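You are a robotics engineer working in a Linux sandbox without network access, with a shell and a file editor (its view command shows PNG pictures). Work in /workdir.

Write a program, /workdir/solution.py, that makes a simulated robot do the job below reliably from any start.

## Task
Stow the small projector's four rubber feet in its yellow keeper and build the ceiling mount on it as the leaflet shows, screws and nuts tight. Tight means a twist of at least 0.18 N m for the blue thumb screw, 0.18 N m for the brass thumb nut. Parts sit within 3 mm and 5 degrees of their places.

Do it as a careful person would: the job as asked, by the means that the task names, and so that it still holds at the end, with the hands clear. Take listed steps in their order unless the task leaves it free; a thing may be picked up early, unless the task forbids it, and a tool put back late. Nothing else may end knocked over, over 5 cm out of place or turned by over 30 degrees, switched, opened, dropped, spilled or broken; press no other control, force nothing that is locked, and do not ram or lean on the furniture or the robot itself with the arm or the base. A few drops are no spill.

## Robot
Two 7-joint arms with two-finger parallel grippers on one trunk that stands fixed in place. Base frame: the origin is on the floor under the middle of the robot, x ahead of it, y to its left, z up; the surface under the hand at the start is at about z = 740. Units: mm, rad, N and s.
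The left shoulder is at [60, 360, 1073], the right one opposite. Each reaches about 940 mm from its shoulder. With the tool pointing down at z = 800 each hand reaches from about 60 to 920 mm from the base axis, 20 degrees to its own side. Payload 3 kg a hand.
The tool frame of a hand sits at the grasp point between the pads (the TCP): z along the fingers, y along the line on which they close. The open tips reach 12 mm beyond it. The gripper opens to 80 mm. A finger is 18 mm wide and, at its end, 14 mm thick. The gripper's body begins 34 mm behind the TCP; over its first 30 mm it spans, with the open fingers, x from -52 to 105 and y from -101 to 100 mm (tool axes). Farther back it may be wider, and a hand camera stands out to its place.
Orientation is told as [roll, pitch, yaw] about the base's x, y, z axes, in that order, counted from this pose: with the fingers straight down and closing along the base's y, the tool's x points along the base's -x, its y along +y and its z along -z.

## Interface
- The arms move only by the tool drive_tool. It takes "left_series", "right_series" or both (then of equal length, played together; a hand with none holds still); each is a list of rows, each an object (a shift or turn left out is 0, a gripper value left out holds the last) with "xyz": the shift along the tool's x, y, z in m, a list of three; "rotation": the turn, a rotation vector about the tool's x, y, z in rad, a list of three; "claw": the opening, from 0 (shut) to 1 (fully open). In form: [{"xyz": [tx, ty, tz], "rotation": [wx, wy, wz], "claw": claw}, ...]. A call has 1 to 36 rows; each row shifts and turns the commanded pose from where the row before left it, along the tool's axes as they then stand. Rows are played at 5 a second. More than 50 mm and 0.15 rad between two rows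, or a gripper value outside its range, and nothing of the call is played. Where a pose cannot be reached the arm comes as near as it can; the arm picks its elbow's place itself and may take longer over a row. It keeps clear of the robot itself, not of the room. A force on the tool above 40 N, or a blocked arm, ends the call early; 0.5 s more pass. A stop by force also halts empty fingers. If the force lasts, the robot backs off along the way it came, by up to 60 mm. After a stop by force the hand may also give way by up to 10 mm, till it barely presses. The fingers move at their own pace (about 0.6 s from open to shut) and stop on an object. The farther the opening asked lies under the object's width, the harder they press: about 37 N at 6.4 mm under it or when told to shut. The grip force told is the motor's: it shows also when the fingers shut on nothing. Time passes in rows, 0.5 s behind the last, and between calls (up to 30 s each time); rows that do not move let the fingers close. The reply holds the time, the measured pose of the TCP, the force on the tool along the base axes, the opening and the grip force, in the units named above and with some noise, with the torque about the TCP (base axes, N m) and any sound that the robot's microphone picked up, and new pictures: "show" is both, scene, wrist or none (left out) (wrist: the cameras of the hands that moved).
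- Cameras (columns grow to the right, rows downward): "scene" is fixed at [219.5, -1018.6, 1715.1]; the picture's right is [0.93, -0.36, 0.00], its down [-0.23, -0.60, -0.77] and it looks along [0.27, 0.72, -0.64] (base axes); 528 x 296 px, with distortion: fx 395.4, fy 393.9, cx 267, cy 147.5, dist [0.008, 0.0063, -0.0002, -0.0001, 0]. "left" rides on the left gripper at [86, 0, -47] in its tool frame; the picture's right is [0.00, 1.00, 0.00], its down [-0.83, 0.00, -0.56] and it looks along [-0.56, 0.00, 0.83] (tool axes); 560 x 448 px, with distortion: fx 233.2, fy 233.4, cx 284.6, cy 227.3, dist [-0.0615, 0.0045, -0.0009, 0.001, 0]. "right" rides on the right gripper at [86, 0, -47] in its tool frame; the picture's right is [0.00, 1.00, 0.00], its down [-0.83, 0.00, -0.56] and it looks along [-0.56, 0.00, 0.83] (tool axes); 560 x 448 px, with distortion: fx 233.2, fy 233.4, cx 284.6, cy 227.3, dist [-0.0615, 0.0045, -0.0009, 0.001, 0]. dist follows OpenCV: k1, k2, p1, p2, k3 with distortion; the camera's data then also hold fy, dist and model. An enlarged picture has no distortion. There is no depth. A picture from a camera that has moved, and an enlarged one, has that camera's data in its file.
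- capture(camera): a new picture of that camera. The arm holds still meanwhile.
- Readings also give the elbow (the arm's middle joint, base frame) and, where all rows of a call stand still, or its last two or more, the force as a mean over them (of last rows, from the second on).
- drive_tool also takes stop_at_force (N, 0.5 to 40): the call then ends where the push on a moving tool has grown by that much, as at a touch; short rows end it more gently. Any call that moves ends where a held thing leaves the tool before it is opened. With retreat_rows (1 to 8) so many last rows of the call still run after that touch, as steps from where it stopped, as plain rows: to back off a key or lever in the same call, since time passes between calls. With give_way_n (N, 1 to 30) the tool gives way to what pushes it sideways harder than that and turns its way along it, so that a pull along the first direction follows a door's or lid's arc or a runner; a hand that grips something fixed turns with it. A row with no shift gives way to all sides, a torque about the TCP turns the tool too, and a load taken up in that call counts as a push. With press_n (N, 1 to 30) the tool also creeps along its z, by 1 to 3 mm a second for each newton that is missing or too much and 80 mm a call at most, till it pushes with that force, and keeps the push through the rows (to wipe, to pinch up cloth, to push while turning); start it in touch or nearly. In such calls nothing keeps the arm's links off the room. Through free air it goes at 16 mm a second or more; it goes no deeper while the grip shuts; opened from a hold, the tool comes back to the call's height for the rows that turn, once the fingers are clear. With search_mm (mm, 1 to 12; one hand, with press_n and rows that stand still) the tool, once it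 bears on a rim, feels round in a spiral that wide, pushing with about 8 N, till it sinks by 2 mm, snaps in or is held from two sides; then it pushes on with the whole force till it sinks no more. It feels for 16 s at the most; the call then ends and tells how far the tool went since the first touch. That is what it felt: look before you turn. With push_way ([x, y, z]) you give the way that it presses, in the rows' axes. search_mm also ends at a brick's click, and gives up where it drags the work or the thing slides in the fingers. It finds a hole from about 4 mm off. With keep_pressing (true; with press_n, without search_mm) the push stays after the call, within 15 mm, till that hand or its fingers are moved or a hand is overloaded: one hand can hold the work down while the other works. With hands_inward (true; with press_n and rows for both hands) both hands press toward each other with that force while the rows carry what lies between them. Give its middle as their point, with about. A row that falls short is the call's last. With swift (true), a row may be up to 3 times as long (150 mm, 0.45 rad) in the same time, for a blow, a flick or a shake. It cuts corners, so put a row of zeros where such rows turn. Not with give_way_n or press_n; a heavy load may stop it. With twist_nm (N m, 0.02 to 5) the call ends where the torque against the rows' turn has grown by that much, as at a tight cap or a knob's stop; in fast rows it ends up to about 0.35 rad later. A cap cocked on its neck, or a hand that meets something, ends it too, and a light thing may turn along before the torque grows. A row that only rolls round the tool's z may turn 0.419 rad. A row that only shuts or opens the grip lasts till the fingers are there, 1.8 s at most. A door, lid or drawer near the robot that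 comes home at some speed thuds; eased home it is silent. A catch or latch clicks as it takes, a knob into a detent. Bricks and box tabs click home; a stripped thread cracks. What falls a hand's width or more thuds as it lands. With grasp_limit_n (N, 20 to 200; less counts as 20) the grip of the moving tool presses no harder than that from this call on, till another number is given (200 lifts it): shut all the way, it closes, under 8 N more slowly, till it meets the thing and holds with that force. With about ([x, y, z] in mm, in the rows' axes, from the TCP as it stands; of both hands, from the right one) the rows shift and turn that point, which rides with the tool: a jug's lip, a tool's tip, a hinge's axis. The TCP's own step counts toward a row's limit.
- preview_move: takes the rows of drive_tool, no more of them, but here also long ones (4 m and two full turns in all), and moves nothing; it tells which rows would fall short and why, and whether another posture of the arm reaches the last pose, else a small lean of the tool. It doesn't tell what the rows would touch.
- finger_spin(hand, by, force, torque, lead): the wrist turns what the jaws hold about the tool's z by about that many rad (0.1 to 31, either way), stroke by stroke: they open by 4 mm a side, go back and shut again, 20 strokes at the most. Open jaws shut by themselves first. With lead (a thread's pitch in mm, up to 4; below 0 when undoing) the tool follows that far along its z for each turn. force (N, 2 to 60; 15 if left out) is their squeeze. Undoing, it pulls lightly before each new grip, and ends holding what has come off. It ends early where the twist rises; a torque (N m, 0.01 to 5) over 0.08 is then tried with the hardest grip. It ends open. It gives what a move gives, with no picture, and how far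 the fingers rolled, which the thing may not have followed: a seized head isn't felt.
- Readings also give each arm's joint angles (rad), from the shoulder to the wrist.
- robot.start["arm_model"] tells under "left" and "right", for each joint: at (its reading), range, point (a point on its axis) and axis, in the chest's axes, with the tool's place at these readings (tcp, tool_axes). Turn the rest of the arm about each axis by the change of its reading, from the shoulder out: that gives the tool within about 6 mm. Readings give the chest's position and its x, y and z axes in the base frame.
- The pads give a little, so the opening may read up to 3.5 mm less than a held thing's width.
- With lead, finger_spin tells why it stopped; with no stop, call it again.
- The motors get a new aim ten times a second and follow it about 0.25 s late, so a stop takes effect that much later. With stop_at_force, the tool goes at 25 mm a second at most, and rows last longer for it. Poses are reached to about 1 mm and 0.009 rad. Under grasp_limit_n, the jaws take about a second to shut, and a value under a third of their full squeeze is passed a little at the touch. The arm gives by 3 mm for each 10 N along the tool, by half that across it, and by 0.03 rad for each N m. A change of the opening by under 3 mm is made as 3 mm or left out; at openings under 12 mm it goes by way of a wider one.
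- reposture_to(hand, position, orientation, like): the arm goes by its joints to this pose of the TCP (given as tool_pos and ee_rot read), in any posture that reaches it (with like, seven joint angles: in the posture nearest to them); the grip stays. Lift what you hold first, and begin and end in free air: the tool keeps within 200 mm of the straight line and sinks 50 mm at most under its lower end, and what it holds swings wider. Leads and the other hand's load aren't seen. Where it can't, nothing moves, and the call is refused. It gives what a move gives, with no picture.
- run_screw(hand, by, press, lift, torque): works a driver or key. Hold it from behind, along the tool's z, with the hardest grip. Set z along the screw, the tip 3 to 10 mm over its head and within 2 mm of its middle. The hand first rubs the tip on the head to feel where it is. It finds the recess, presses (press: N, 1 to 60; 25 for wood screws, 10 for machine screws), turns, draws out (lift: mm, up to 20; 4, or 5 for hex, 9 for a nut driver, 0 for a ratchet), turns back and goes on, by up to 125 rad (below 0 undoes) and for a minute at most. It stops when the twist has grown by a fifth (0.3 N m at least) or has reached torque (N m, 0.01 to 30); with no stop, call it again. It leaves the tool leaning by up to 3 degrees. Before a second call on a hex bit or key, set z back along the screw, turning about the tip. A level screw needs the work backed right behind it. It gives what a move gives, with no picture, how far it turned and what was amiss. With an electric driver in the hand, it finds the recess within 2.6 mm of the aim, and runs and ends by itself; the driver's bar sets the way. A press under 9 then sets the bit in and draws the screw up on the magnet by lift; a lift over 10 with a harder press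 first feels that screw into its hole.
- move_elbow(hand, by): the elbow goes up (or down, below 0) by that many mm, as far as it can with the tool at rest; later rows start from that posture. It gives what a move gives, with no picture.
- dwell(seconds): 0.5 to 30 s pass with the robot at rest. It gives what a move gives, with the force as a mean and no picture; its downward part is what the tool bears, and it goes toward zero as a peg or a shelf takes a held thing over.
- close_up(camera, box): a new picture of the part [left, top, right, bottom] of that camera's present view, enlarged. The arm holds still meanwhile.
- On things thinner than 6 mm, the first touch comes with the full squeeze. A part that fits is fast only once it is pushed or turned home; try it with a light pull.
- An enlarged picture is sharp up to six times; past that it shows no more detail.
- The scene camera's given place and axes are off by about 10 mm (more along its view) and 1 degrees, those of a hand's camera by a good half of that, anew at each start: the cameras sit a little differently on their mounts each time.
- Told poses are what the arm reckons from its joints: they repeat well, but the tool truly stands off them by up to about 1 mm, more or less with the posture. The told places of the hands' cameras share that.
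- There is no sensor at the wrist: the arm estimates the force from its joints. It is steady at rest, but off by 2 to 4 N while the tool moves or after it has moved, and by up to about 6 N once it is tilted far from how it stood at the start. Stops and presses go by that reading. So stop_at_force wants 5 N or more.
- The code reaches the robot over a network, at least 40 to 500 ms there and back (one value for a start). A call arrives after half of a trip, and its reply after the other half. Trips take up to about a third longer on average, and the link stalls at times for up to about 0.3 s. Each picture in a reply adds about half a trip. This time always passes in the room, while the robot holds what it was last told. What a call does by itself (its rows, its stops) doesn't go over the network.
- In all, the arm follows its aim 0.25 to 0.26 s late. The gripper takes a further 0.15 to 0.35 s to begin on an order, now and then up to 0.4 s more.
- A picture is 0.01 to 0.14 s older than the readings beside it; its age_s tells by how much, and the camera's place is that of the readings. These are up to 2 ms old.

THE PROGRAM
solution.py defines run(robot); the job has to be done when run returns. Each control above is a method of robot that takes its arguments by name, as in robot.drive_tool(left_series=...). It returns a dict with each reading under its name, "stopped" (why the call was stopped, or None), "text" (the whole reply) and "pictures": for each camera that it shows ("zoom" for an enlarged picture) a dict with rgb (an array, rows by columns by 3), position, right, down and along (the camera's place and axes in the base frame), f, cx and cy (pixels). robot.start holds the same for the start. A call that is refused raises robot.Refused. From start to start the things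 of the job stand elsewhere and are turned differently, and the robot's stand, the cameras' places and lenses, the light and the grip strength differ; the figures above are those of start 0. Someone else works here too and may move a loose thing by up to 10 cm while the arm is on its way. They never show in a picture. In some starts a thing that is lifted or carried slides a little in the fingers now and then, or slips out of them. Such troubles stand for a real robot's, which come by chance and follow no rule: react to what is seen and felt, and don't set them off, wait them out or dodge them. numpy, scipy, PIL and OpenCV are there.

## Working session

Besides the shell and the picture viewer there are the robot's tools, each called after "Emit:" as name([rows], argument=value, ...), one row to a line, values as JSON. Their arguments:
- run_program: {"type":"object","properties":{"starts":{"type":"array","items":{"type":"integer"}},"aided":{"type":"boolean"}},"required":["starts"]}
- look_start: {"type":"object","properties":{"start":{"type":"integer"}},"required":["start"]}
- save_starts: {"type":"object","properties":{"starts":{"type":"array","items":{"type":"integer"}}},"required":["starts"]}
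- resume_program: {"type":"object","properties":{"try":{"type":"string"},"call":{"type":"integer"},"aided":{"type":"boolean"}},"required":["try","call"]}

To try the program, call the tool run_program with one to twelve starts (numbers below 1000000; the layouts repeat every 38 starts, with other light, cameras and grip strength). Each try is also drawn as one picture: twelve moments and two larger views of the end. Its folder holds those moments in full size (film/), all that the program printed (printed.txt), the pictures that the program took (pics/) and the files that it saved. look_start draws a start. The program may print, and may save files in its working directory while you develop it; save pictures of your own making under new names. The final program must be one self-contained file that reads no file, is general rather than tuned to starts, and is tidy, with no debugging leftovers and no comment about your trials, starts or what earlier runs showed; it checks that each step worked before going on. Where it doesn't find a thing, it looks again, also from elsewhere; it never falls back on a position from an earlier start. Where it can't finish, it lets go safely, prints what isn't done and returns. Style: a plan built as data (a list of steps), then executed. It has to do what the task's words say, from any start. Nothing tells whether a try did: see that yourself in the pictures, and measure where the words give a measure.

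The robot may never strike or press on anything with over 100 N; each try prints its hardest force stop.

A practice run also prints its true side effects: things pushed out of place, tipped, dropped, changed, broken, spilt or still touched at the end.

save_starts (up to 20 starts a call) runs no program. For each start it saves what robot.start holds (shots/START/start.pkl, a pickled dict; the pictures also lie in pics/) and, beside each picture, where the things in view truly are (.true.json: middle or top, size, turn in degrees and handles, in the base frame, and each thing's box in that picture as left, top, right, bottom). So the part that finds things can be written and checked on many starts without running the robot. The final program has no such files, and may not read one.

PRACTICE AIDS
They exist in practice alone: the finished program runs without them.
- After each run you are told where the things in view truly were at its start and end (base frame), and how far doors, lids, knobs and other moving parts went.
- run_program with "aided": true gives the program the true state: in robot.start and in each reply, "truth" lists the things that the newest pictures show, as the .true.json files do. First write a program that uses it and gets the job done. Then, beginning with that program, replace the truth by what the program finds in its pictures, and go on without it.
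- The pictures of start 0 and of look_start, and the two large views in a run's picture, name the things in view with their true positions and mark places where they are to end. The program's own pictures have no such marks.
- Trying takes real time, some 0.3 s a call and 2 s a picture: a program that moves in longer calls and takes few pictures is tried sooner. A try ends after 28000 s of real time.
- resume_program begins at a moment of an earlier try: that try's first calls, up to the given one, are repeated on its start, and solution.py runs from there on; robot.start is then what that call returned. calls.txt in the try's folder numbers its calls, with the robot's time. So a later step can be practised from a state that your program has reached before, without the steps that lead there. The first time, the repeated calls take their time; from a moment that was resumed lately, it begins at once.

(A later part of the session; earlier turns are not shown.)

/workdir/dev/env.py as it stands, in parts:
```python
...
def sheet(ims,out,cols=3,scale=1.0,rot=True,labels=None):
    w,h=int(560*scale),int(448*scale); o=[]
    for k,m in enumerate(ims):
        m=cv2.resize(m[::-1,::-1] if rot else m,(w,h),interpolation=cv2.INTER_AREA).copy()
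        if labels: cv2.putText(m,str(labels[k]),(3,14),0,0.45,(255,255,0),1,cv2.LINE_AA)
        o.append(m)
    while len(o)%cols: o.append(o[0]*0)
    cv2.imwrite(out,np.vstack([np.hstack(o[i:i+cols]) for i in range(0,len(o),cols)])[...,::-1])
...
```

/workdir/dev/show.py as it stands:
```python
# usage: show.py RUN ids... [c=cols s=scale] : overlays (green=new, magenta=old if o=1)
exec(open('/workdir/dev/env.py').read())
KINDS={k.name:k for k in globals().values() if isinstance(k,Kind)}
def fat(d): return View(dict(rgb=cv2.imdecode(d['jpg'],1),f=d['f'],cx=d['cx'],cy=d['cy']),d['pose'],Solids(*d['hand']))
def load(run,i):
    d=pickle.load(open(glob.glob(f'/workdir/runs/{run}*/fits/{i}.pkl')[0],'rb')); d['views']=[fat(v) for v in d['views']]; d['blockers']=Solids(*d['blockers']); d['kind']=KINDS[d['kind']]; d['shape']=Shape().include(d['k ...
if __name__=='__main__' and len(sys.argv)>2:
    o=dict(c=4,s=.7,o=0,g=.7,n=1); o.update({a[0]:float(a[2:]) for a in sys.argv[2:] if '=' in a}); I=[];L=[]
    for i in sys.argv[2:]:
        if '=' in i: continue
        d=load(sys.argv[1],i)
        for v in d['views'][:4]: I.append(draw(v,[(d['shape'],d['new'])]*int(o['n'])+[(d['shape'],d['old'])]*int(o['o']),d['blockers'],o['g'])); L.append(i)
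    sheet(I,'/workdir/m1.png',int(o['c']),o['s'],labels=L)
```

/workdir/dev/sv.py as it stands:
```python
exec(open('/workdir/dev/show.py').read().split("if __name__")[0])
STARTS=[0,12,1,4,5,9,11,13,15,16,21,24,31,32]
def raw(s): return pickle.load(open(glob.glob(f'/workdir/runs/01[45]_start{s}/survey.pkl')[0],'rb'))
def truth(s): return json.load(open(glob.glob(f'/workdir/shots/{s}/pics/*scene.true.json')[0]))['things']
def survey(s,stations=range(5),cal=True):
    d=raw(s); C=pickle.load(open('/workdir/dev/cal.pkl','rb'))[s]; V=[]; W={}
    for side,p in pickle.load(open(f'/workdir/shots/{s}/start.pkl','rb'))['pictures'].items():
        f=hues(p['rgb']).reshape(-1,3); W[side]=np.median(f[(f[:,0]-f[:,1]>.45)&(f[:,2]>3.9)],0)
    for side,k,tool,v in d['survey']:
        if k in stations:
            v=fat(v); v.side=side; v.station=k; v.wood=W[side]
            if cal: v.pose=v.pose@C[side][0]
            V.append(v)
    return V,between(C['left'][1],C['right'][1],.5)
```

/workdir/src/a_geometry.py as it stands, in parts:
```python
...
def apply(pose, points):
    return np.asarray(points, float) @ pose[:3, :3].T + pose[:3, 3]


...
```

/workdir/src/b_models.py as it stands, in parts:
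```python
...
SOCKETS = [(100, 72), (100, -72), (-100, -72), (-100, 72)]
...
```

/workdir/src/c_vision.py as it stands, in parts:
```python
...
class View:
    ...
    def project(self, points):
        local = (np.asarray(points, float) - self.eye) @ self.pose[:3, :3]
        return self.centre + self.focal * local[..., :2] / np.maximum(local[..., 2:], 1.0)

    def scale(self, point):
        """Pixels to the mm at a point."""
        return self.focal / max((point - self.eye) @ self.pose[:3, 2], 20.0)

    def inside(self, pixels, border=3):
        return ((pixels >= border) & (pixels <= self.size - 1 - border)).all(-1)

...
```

```bash
cd /workdir && grep -h -E "TEXT|finger_spin stopped|spin dz" runs/017_start0/log.txt runs/017_start1/log.txt runs/021_start1/log.txt | cut -c1-520 | awk '!s[substr($0,12,110)]++' | head -40; cat runs/023_start1/printed.txt | head; cat dev/x3.py
```

```text
   [533 finger_spin stopped: the twist at the wrist rose to the torque asked for]
   TEXT[533] stops so far: 1, the hardest at 40 N | fingers rolled: 8.098 | strokes: 7
   spin dz -1.20 [ 0.1  0.4 -1. ] 39.4
   TEXT[523] fingers rolled: 18.5 | strokes: 7
   spin dz -2.90 [-1.6 -1.5 -1.7] 38.3
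   TEXT[524] fingers rolled: 6.789 | strokes: 5
   spin dz -3.10 [-3.  -1.4 -0.6] 38.3
   TEXT[556] fingers rolled: 18.85 | strokes: 7
   spin dz -1.00 [-2.  -4.  -0.6] 38.8
   TEXT[557] fingers rolled: 6.475 | strokes: 5
   spin dz -1.20 [-1.5 -3.5 -0.8] 39.4
   TEXT[588] fingers rolled: 18.675 | strokes: 7
   spin dz -3.20 [-3.6 -3.4 -2.1] 38.3
   spin dz -3.60 [-1.5 -1.7 -1. ] 38.3
   spin dz -1.40 [-1.8 -2.7 -1.2] 41.0
   TEXT[635] fingers rolled: 15.533 | strokes: 6
   spin dz -3.50 [-1.8 -3.1 -2.2] 40.8
   TEXT[636] fingers rolled: 6.353 | strokes: 5
   spin dz -4.50 [-1.7 -2.1 -1.5] 40.0
   [679 finger_spin stopped: the grip shut on nothing]
   TEXT[679] fingers rolled: 2.967 | strokes: 2
   spin dz -7.00 [-1.2  1.5  0.7] 0.0
   [680 finger_spin stopped: the jaws are shut, and hold nothing]
   TEXT[680] fingers rolled: 0.0 | strokes: 0
   spin dz -7.00 [-1.1  1.4  0.7] 0.0
   spin dz -7.00 [-1.1  1.4  0.5] 0.0
   spin dz -7.00 [-1.1  1.5  0.9] 0.0
gap 25.6 [-1.8  0.   1.8]
(-15, 0) F [ 8.9 -1.2  0.1] T [ 0.08 -0.11  0.15] True [4.45 2.53 0.01] -87.3 25.4
(-30, 0) F [10.1 -3.9  0.8] T [-0.01 -0.03 -0.02] True [ 6.64 -0.19  0.13] -87.3 25.2
(-30, 0) F [ 9.2 -4.4  1.9] T [-0.16  0.06 -0.11] False [0. 0. 0.] -87.7 24.5
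(0, -20) F [-6.4 10.1  6.3] T [ 0.13 -0.05  0.43] False [0. 0. 0.] -86.8 24.2
def run(robot):
    plan=build_plan(); w,k0=restore(robot,plan); P=w.scene.projector; h=w.hands[0]
    tool=P.pose@shift(-100,-72,88)@turn(Z,np.pi/2)@frame(axes=DOWN)@shift(z=-PAD_MIDDLE-2.5)
    if tool[0,0]>0: tool=tool@turn(Z,np.pi)
    w.travel(h,w.planner.hover(h,tool)); h.jaws(36)
    w.refit(P,[h.look(tool[:3,3],40),h.look(P.middle,120)],4,(2,2,.5,.0005,.0005,.005))
    tool=frame(apply(P.pose,(-100,-72,88+5.9)),tool[:3,:3])
    h.move(tool@shift(z=-26),step=25); h.move(tool,step=5,stop_at_force=7); h.jaws(0); print('gap',h.gap,h.reading('ft_force'),loud=True)
    hold=inverse(h.pose)@P.pose
    for d in [(-15,0),(-30,0),(-30,0),(0,-20)]:
        h.move(shift(*d)@h.pose,step=5); h.call('dwell',seconds=.5); f=h.reading('ft_force'); t=h.reading('ft_torque')
        P.pose=h.pose@hold; old=P.pose
        ok=w.refit(P,[h.look(apply(P.pose,KEEPER.middle),90)],8,(4,4,.5,.0005,.0005,.08))
        print(d,'F',f,'T',t,ok,P.pose[:3,3]-old[:3,3],'%.1f'%np.degrees(heading(P.pose)),h.gap,loud=True); hold=inverse(h.pose)@P.pose
    h.jaws(36); h.move(h.pose@shift(z=-70)); w.follow_path(h,h.home)
```

```bash
cd /workdir && grep -n -E "finger_spin" runs/017_start0/calls.txt runs/017_start1/calls.txt runs/021_start1/calls.txt | cut -c1-260 | head -30; sed -n '/STEP 10 /,/STEP 12 /p' runs/017_start1/log.txt | cut -c1-220 | head -70
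```

```text
runs/017_start0/calls.txt:533:533 821.7 s finger_spin
runs/017_start1/calls.txt:523:523 685.0 s finger_spin
runs/017_start1/calls.txt:524:524 730.9 s finger_spin
runs/017_start1/calls.txt:556:556 841.4 s finger_spin
runs/017_start1/calls.txt:557:557 887.0 s finger_spin
runs/017_start1/calls.txt:588:588 986.7 s finger_spin
runs/017_start1/calls.txt:589:589 1032.6 s finger_spin
runs/021_start1/calls.txt:523:523 685.0 s finger_spin
runs/021_start1/calls.txt:524:524 730.9 s finger_spin
runs/021_start1/calls.txt:556:556 841.4 s finger_spin
runs/021_start1/calls.txt:557:557 887.0 s finger_spin
runs/021_start1/calls.txt:588:588 986.7 s finger_spin
runs/021_start1/calls.txt:589:589 1032.6 s finger_spin
runs/021_start1/calls.txt:634:634 1128.5 s finger_spin
runs/021_start1/calls.txt:635:635 1191.0 s finger_spin
runs/021_start1/calls.txt:636:636 1236.8 s finger_spin
runs/021_start1/calls.txt:679:679 1341.8 s finger_spin
runs/021_start1/calls.txt:680:680 1343.9 s finger_spin
runs/021_start1/calls.txt:681:681 1346.0 s finger_spin
runs/021_start1/calls.txt:682:682 1348.1 s finger_spin
STEP 10 screw in thumb screw 1
 transfer right [ 509.69 -368.04  752.46] -> [710.49 -95.22 847.89] True lean [30.07 60.  ]
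  fit#61 thumb screw ok sup [0.66, 0.65] n 218 d [-0.33  0.8   0.64] rot 1.2
   gap 24.4
  fit#62 thumb screw ok sup [0.49, 0.49] n 234 d [ 0.27 -0.19 -0.87] rot 1.5
  fit#63 spacer ok sup [0.51, 0.51] n 69 d [ 0.01 -0.59 -0.92] rot 0.0
  fit#64 thumb screw ok sup [0.65, 0.65] n 232 d [ 0.21 -0.36 -0.1 ] rot 1.1
   lowered: off [ 0.51 -0.51  1.21] F [0.5 0.5 2. ]
  fit#65 thumb screw ok sup [0.66, 0.69] n 196 d [-0.21 -0.21 -1.07] rot 0.6
   seat: out 3.34 aside 0.78 angle 0.4
  fit#66 thumb screw ok sup [0.57, 0.63] n 118 d [-1.05  1.13  0.4 ] rot 0.5
   TEXT[523] fingers rolled: 18.5 | strokes: 7
   spin dz -2.90 [-1.6 -1.5 -1.7] 38.3
   [524 finger_spin stopped: the twist at the wrist rose to the torque asked for]
   TEXT[524] fingers rolled: 6.789 | strokes: 5
   spin dz -3.10 [-3.  -1.4 -0.6] 38.3
  fit#67 thumb screw ok sup [0.72, 0.72] n 106 d [-0.55 -0.39  0.17] rot 0.2
   seat: out 0.17 aside 1.30 angle 0.6
== checkpoint step 11 call 528 t 735.1 cpu 77
STEP 11 screw in thumb screw 2
 transfer right [ 668.72 -276.12  760.62] -> [567.17 -96.36 847.83] True lean [15.34 75.  ]
  fit#68 thumb screw ok sup [0.61, 0.61] n 280 d [-0.28  0.43 -0.11] rot 0.7
   gap 24.2
  fit#69 thumb screw ok sup [0.63, 0.63] n 238 d [-0.16  0.17  0.57] rot 0.4
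   REFUSED after 537 reposture_to was refused: it found no way there; nothing moved right [ 0.1   0.43 -0.04  1.91  0.36  0.87  0.98] -> [-0.27  0.52  0.45  2.05  1.17  1.28 -2.48] [ 674.6 -288.5  908.9] [567.59 -98.53 9
   REFUSED after 537 reposture_to was refused: it found no way there; nothing moved right [ 0.1   0.43 -0.04  1.91  0.36  0.87  0.98] -> [-0.27  0.52  0.45  2.05  1.17  1.28 -2.48] [ 674.6 -288.5  908.9] [567.59 -98.53 9
   REFUSED after 537 reposture_to was refused: it found no way there; nothing moved right [ 0.1   0.43 -0.04  1.91  0.36  0.87  0.98] -> [-0.27  0.52  0.45  2.05  1.17  1.28 -2.48] [ 674.6 -288.5  908.9] [567.59 -98.53 9
   REFUSED after 537 reposture_to was refused: it found no way there; nothing moved right [ 0.1   0.43 -0.04  1.91  0.36  0.87  0.98] -> [-0.27  0.52  0.45  2.05  1.17  1.28 -2.48] [ 674.6 -288.5  908.9] [567.59 -98.53 9
   REFUSED after 537 reposture_to was refused: it found no way there; nothing moved right [ 0.1   0.43 -0.04  1.91  0.36  0.87  0.98] -> [-0.27  0.52  0.45  2.05  1.17  1.28 -2.48] [ 674.6 -288.5  908.9] [567.59 -98.53 9
   REFUSED after 537 reposture_to was refused: it found no way there; nothing moved right [ 0.1   0.43 -0.04  1.91  0.36  0.87  0.98] -> [-0.31  0.4   0.49  2.07  1.18  1.33 -2.39] [ 674.6 -288.5  908.9] [567.57 -98.51 9
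   REFUSED after 538 reposture_to was refused: it found no way there; nothing moved right [ 0.1   0.31 -0.06  1.86  0.32  1.03  1.03] -> [-0.27  0.52  0.45  2.05  1.17  1.28 -2.48] [ 674.9 -289.1  990.1] [567.59 -98.53 9
   REFUSED after 538 reposture_to was refused: it found no way there; nothing moved right [ 0.1   0.31 -0.06  1.86  0.32  1.03  1.03] -> [-0.27  0.52  0.45  2.05  1.17  1.28 -2.48] [ 674.9 -289.1  990.1] [567.59 -98.53 9
   REFUSED after 538 reposture_to was refused: it found no way there; nothing moved right [ 0.1   0.31 -0.06  1.86  0.32  1.03  1.03] -> [-0.27  0.52  0.45  2.05  1.17  1.28 -2.48] [ 674.9 -289.1  990.1] [567.59 -98.53 9
   REFUSED after 538 reposture_to was refused: it found no way there; nothing moved right [ 0.1   0.31 -0.06  1.86  0.32  1.03  1.03] -> [-0.27  0.52  0.45  2.05  1.17  1.28 -2.48] [ 674.9 -289.1  990.1] [567.59 -98.53 9
   REFUSED after 538 reposture_to was refused: it found no way there; nothing moved right [ 0.1   0.31 -0.06  1.86  0.32  1.03  1.03] -> [-0.27  0.52  0.45  2.05  1.17  1.28 -2.48] [ 674.9 -289.1  990.1] [567.59 -98.53 9
   REFUSED after 538 reposture_to was refused: it found no way there; nothing moved right [ 0.1   0.31 -0.06  1.86  0.32  1.03  1.03] -> [-0.31  0.4   0.49  2.07  1.18  1.33 -2.39] [ 674.9 -289.1  990.1] [567.57 -98.51 9
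   REFUSED after 538 reposture_to was refused: it found no way there; nothing moved right [ 0.1   0.31 -0.06  1.86  0.32  1.03  1.03] -> [-0.27  0.52  0.45  2.05  1.17  1.28 -2.48] [ 674.9 -289.1  990.1] [567.59 -98.53 9
   REFUSED after 538 reposture_to was refused: it found no way there; nothing moved right [ 0.1   0.31 -0.06  1.86  0.32  1.03  1.03] -> [-0.31  0.4   0.49  2.07  1.18  1.33 -2.39] [ 674.9 -289.1  990.1] [567.57 -98.51 9
   REFUSED after 538 reposture_to was refused: it found no way there; nothing moved right [ 0.1   0.31 -0.06  1.86  0.32  1.03  1.03] -> [-0.3   0.23  0.46  2.05  1.22  1.44 -2.25] [ 674.9 -289.1  990.1] [ 567.57  -98.51
   REFUSED after 539 reposture_to was refused: it found no way there; nothing moved right [ 0.1   0.23 -0.06  1.75  0.29  1.22  1.09] -> [-0.27  0.52  0.45  2.05  1.17  1.28 -2.48] [ 675.4 -289.1 1079.1] [567.59 -98.53 9
   REFUSED after 539 reposture_to was refused: it found no way there; nothing moved right [ 0.1   0.23 -0.06  1.75  0.29  1.22  1.09] -> [-0.27  0.52  0.45  2.05  1.17  1.28 -2.48] [ 675.4 -289.1 1079.1] [567.59 -98.53 9
   REFUSED after 539 reposture_to was refused: it found no way there; nothing moved right [ 0.1   0.23 -0.06  1.75  0.29  1.22  1.09] -> [-0.27  0.52  0.45  2.05  1.17  1.28 -2.48] [ 675.4 -289.1 1079.1] [567.59 -98.53 9
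   REFUSED after 539 reposture_to was refused: it found no way there; nothing moved right [ 0.1   0.23 -0.06  1.75  0.29  1.22  1.09] -> [-0.27  0.52  0.45  2.05  1.17  1.28 -2.48] [ 675.4 -289.1 1079.1] [567.59 -98.53 9
   REFUSED after 539 reposture_to was refused: it found no way there; nothing moved right [ 0.1   0.23 -0.06  1.75  0.29  1.22  1.09] -> [-0.27  0.52  0.45  2.05  1.17  1.28 -2.48] [ 675.4 -289.1 1079.1] [567.59 -98.53 9
   REFUSED after 539 reposture_to was refused: it found no way there; nothing moved right [ 0.1   0.23 -0.06  1.75  0.29  1.22  1.09] -> [-0.31  0.4   0.49  2.07  1.18  1.33 -2.39] [ 675.4 -289.1 1079.1] [567.57 -98.51 9
   REFUSED after 539 reposture_to was refused: it found no way there; nothing moved right [ 0.1   0.23 -0.06  1.75  0.29  1.22  1.09] -> [-0.27  0.52  0.45  2.05  1.17  1.28 -2.48] [ 675.4 -289.1 1079.1] [567.59 -98.53 9
   REFUSED after 539 reposture_to was refused: it found no way there; nothing moved right [ 0.1   0.23 -0.06  1.75  0.29  1.22  1.09] -> [-0.31  0.4   0.49  2.07  1.18  1.33 -2.39] [ 675.4 -289.1 1079.1] [567.57 -98.51 9
  fit#70 spacer ok sup [0.12, 0.59] n 46 d [-1.93 -0.56 -0.7 ] rot 0.0
  fit#71 thumb screw ok sup [0.71, 0.71] n 238 d [ 0.01 -0.06 -0.03] rot 0.5
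   lowered: off [ 0.01 -0.26  0.23] F [-2.3  0.2  2.1]
  fit#72 thumb screw ok sup [0.78, 0.78] n 158 d [-0.23 -0.1  -0.24] rot 0.5
   seat: out 3.19 aside 0.43 angle 0.3
  fit#73 thumb screw ok sup [0.67, 0.66] n 118 d [0.06 0.26 0.42] rot 1.5
   TEXT[556] fingers rolled: 18.85 | strokes: 7
   spin dz -1.00 [-2.  -4.  -0.6] 38.8
   [557 finger_spin stopped: the twist at the wrist rose to the torque asked for]
   TEXT[557] fingers rolled: 6.475 | strokes: 5
   spin dz -1.20 [-1.5 -3.5 -0.8] 39.4
  fit#74 thumb screw ok sup [0.62, 0.62] n 107 d [-0.09  0.38  0.02] rot 1.4
   seat: out 0.02 aside 0.38 angle 0.8
== checkpoint step 12 call 561 t 891.1 cpu 78
STEP 12 screw in thumb screw 3
```

```bash
cd /workdir && grep -E "fit#(1|2|3|4|5|6|7|8|9|10) " runs/017_start1/log.txt | cut -c1-150; cat > dev/t.py <<'E'
exec(open('/workdir/dev/sv.py').read())
I=[]
for s in (0,1,12,5,21,32):
    V,P=survey(s)
    c=apply(P,[0,0,80]); 
    sc=[(v.inside(v.project(apply(P,np.c_[SOCKETS,[95]*4]))).sum()+v.scale(c)*.1) for v in V]
    v=V[int(np.argmax(sc))]; I.append((255*(v.rgb/255.)**.6).astype(np.uint8))
sheet(I,'/workdir/m1.png',3,.9)
E
python dev/t.py
```

```text
  fit#1 rubber foot ok sup [0.83] n 70 d [0.41 0.54 0.53] rot 0.6
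  fit#2 rubber foot ok sup [0.63, 0.62] n 49 d [ 0.58 -0.74 -0.19] rot 1.3
  fit#3 projector ok sup [0.67, 0.48] n 237 d [-0.05  0.16  0.45] rot 0.0
  fit#4 rubber foot ok sup [0.71, 0.71] n 48 d [ 0.33 -0.33 -0.41] rot 1.1
  fit#5 rubber foot ok sup [0.75, 0.75] n 80 d [-0.76  0.81  0.5 ] rot 1.1
  fit#6 rubber foot ok sup [0.87] n 55 d [ 0.83 -0.64  0.39] rot 0.5
  fit#7 rubber foot ok sup [0.87] n 68 d [-0.21  0.59  0.37] rot 0.4
  fit#8 rubber foot ok sup [0.66, 0.66] n 46 d [ 0.2  -0.89 -0.37] rot 1.2
  fit#9 projector ok sup [0.67, 0.67] n 246 d [ 0.12 -0.06  0.13] rot 0.0
  fit#10 rubber foot ok sup [0.7, 0.71] n 47 d [ 0.42 -0.38 -0.5 ] rot 1.9
```

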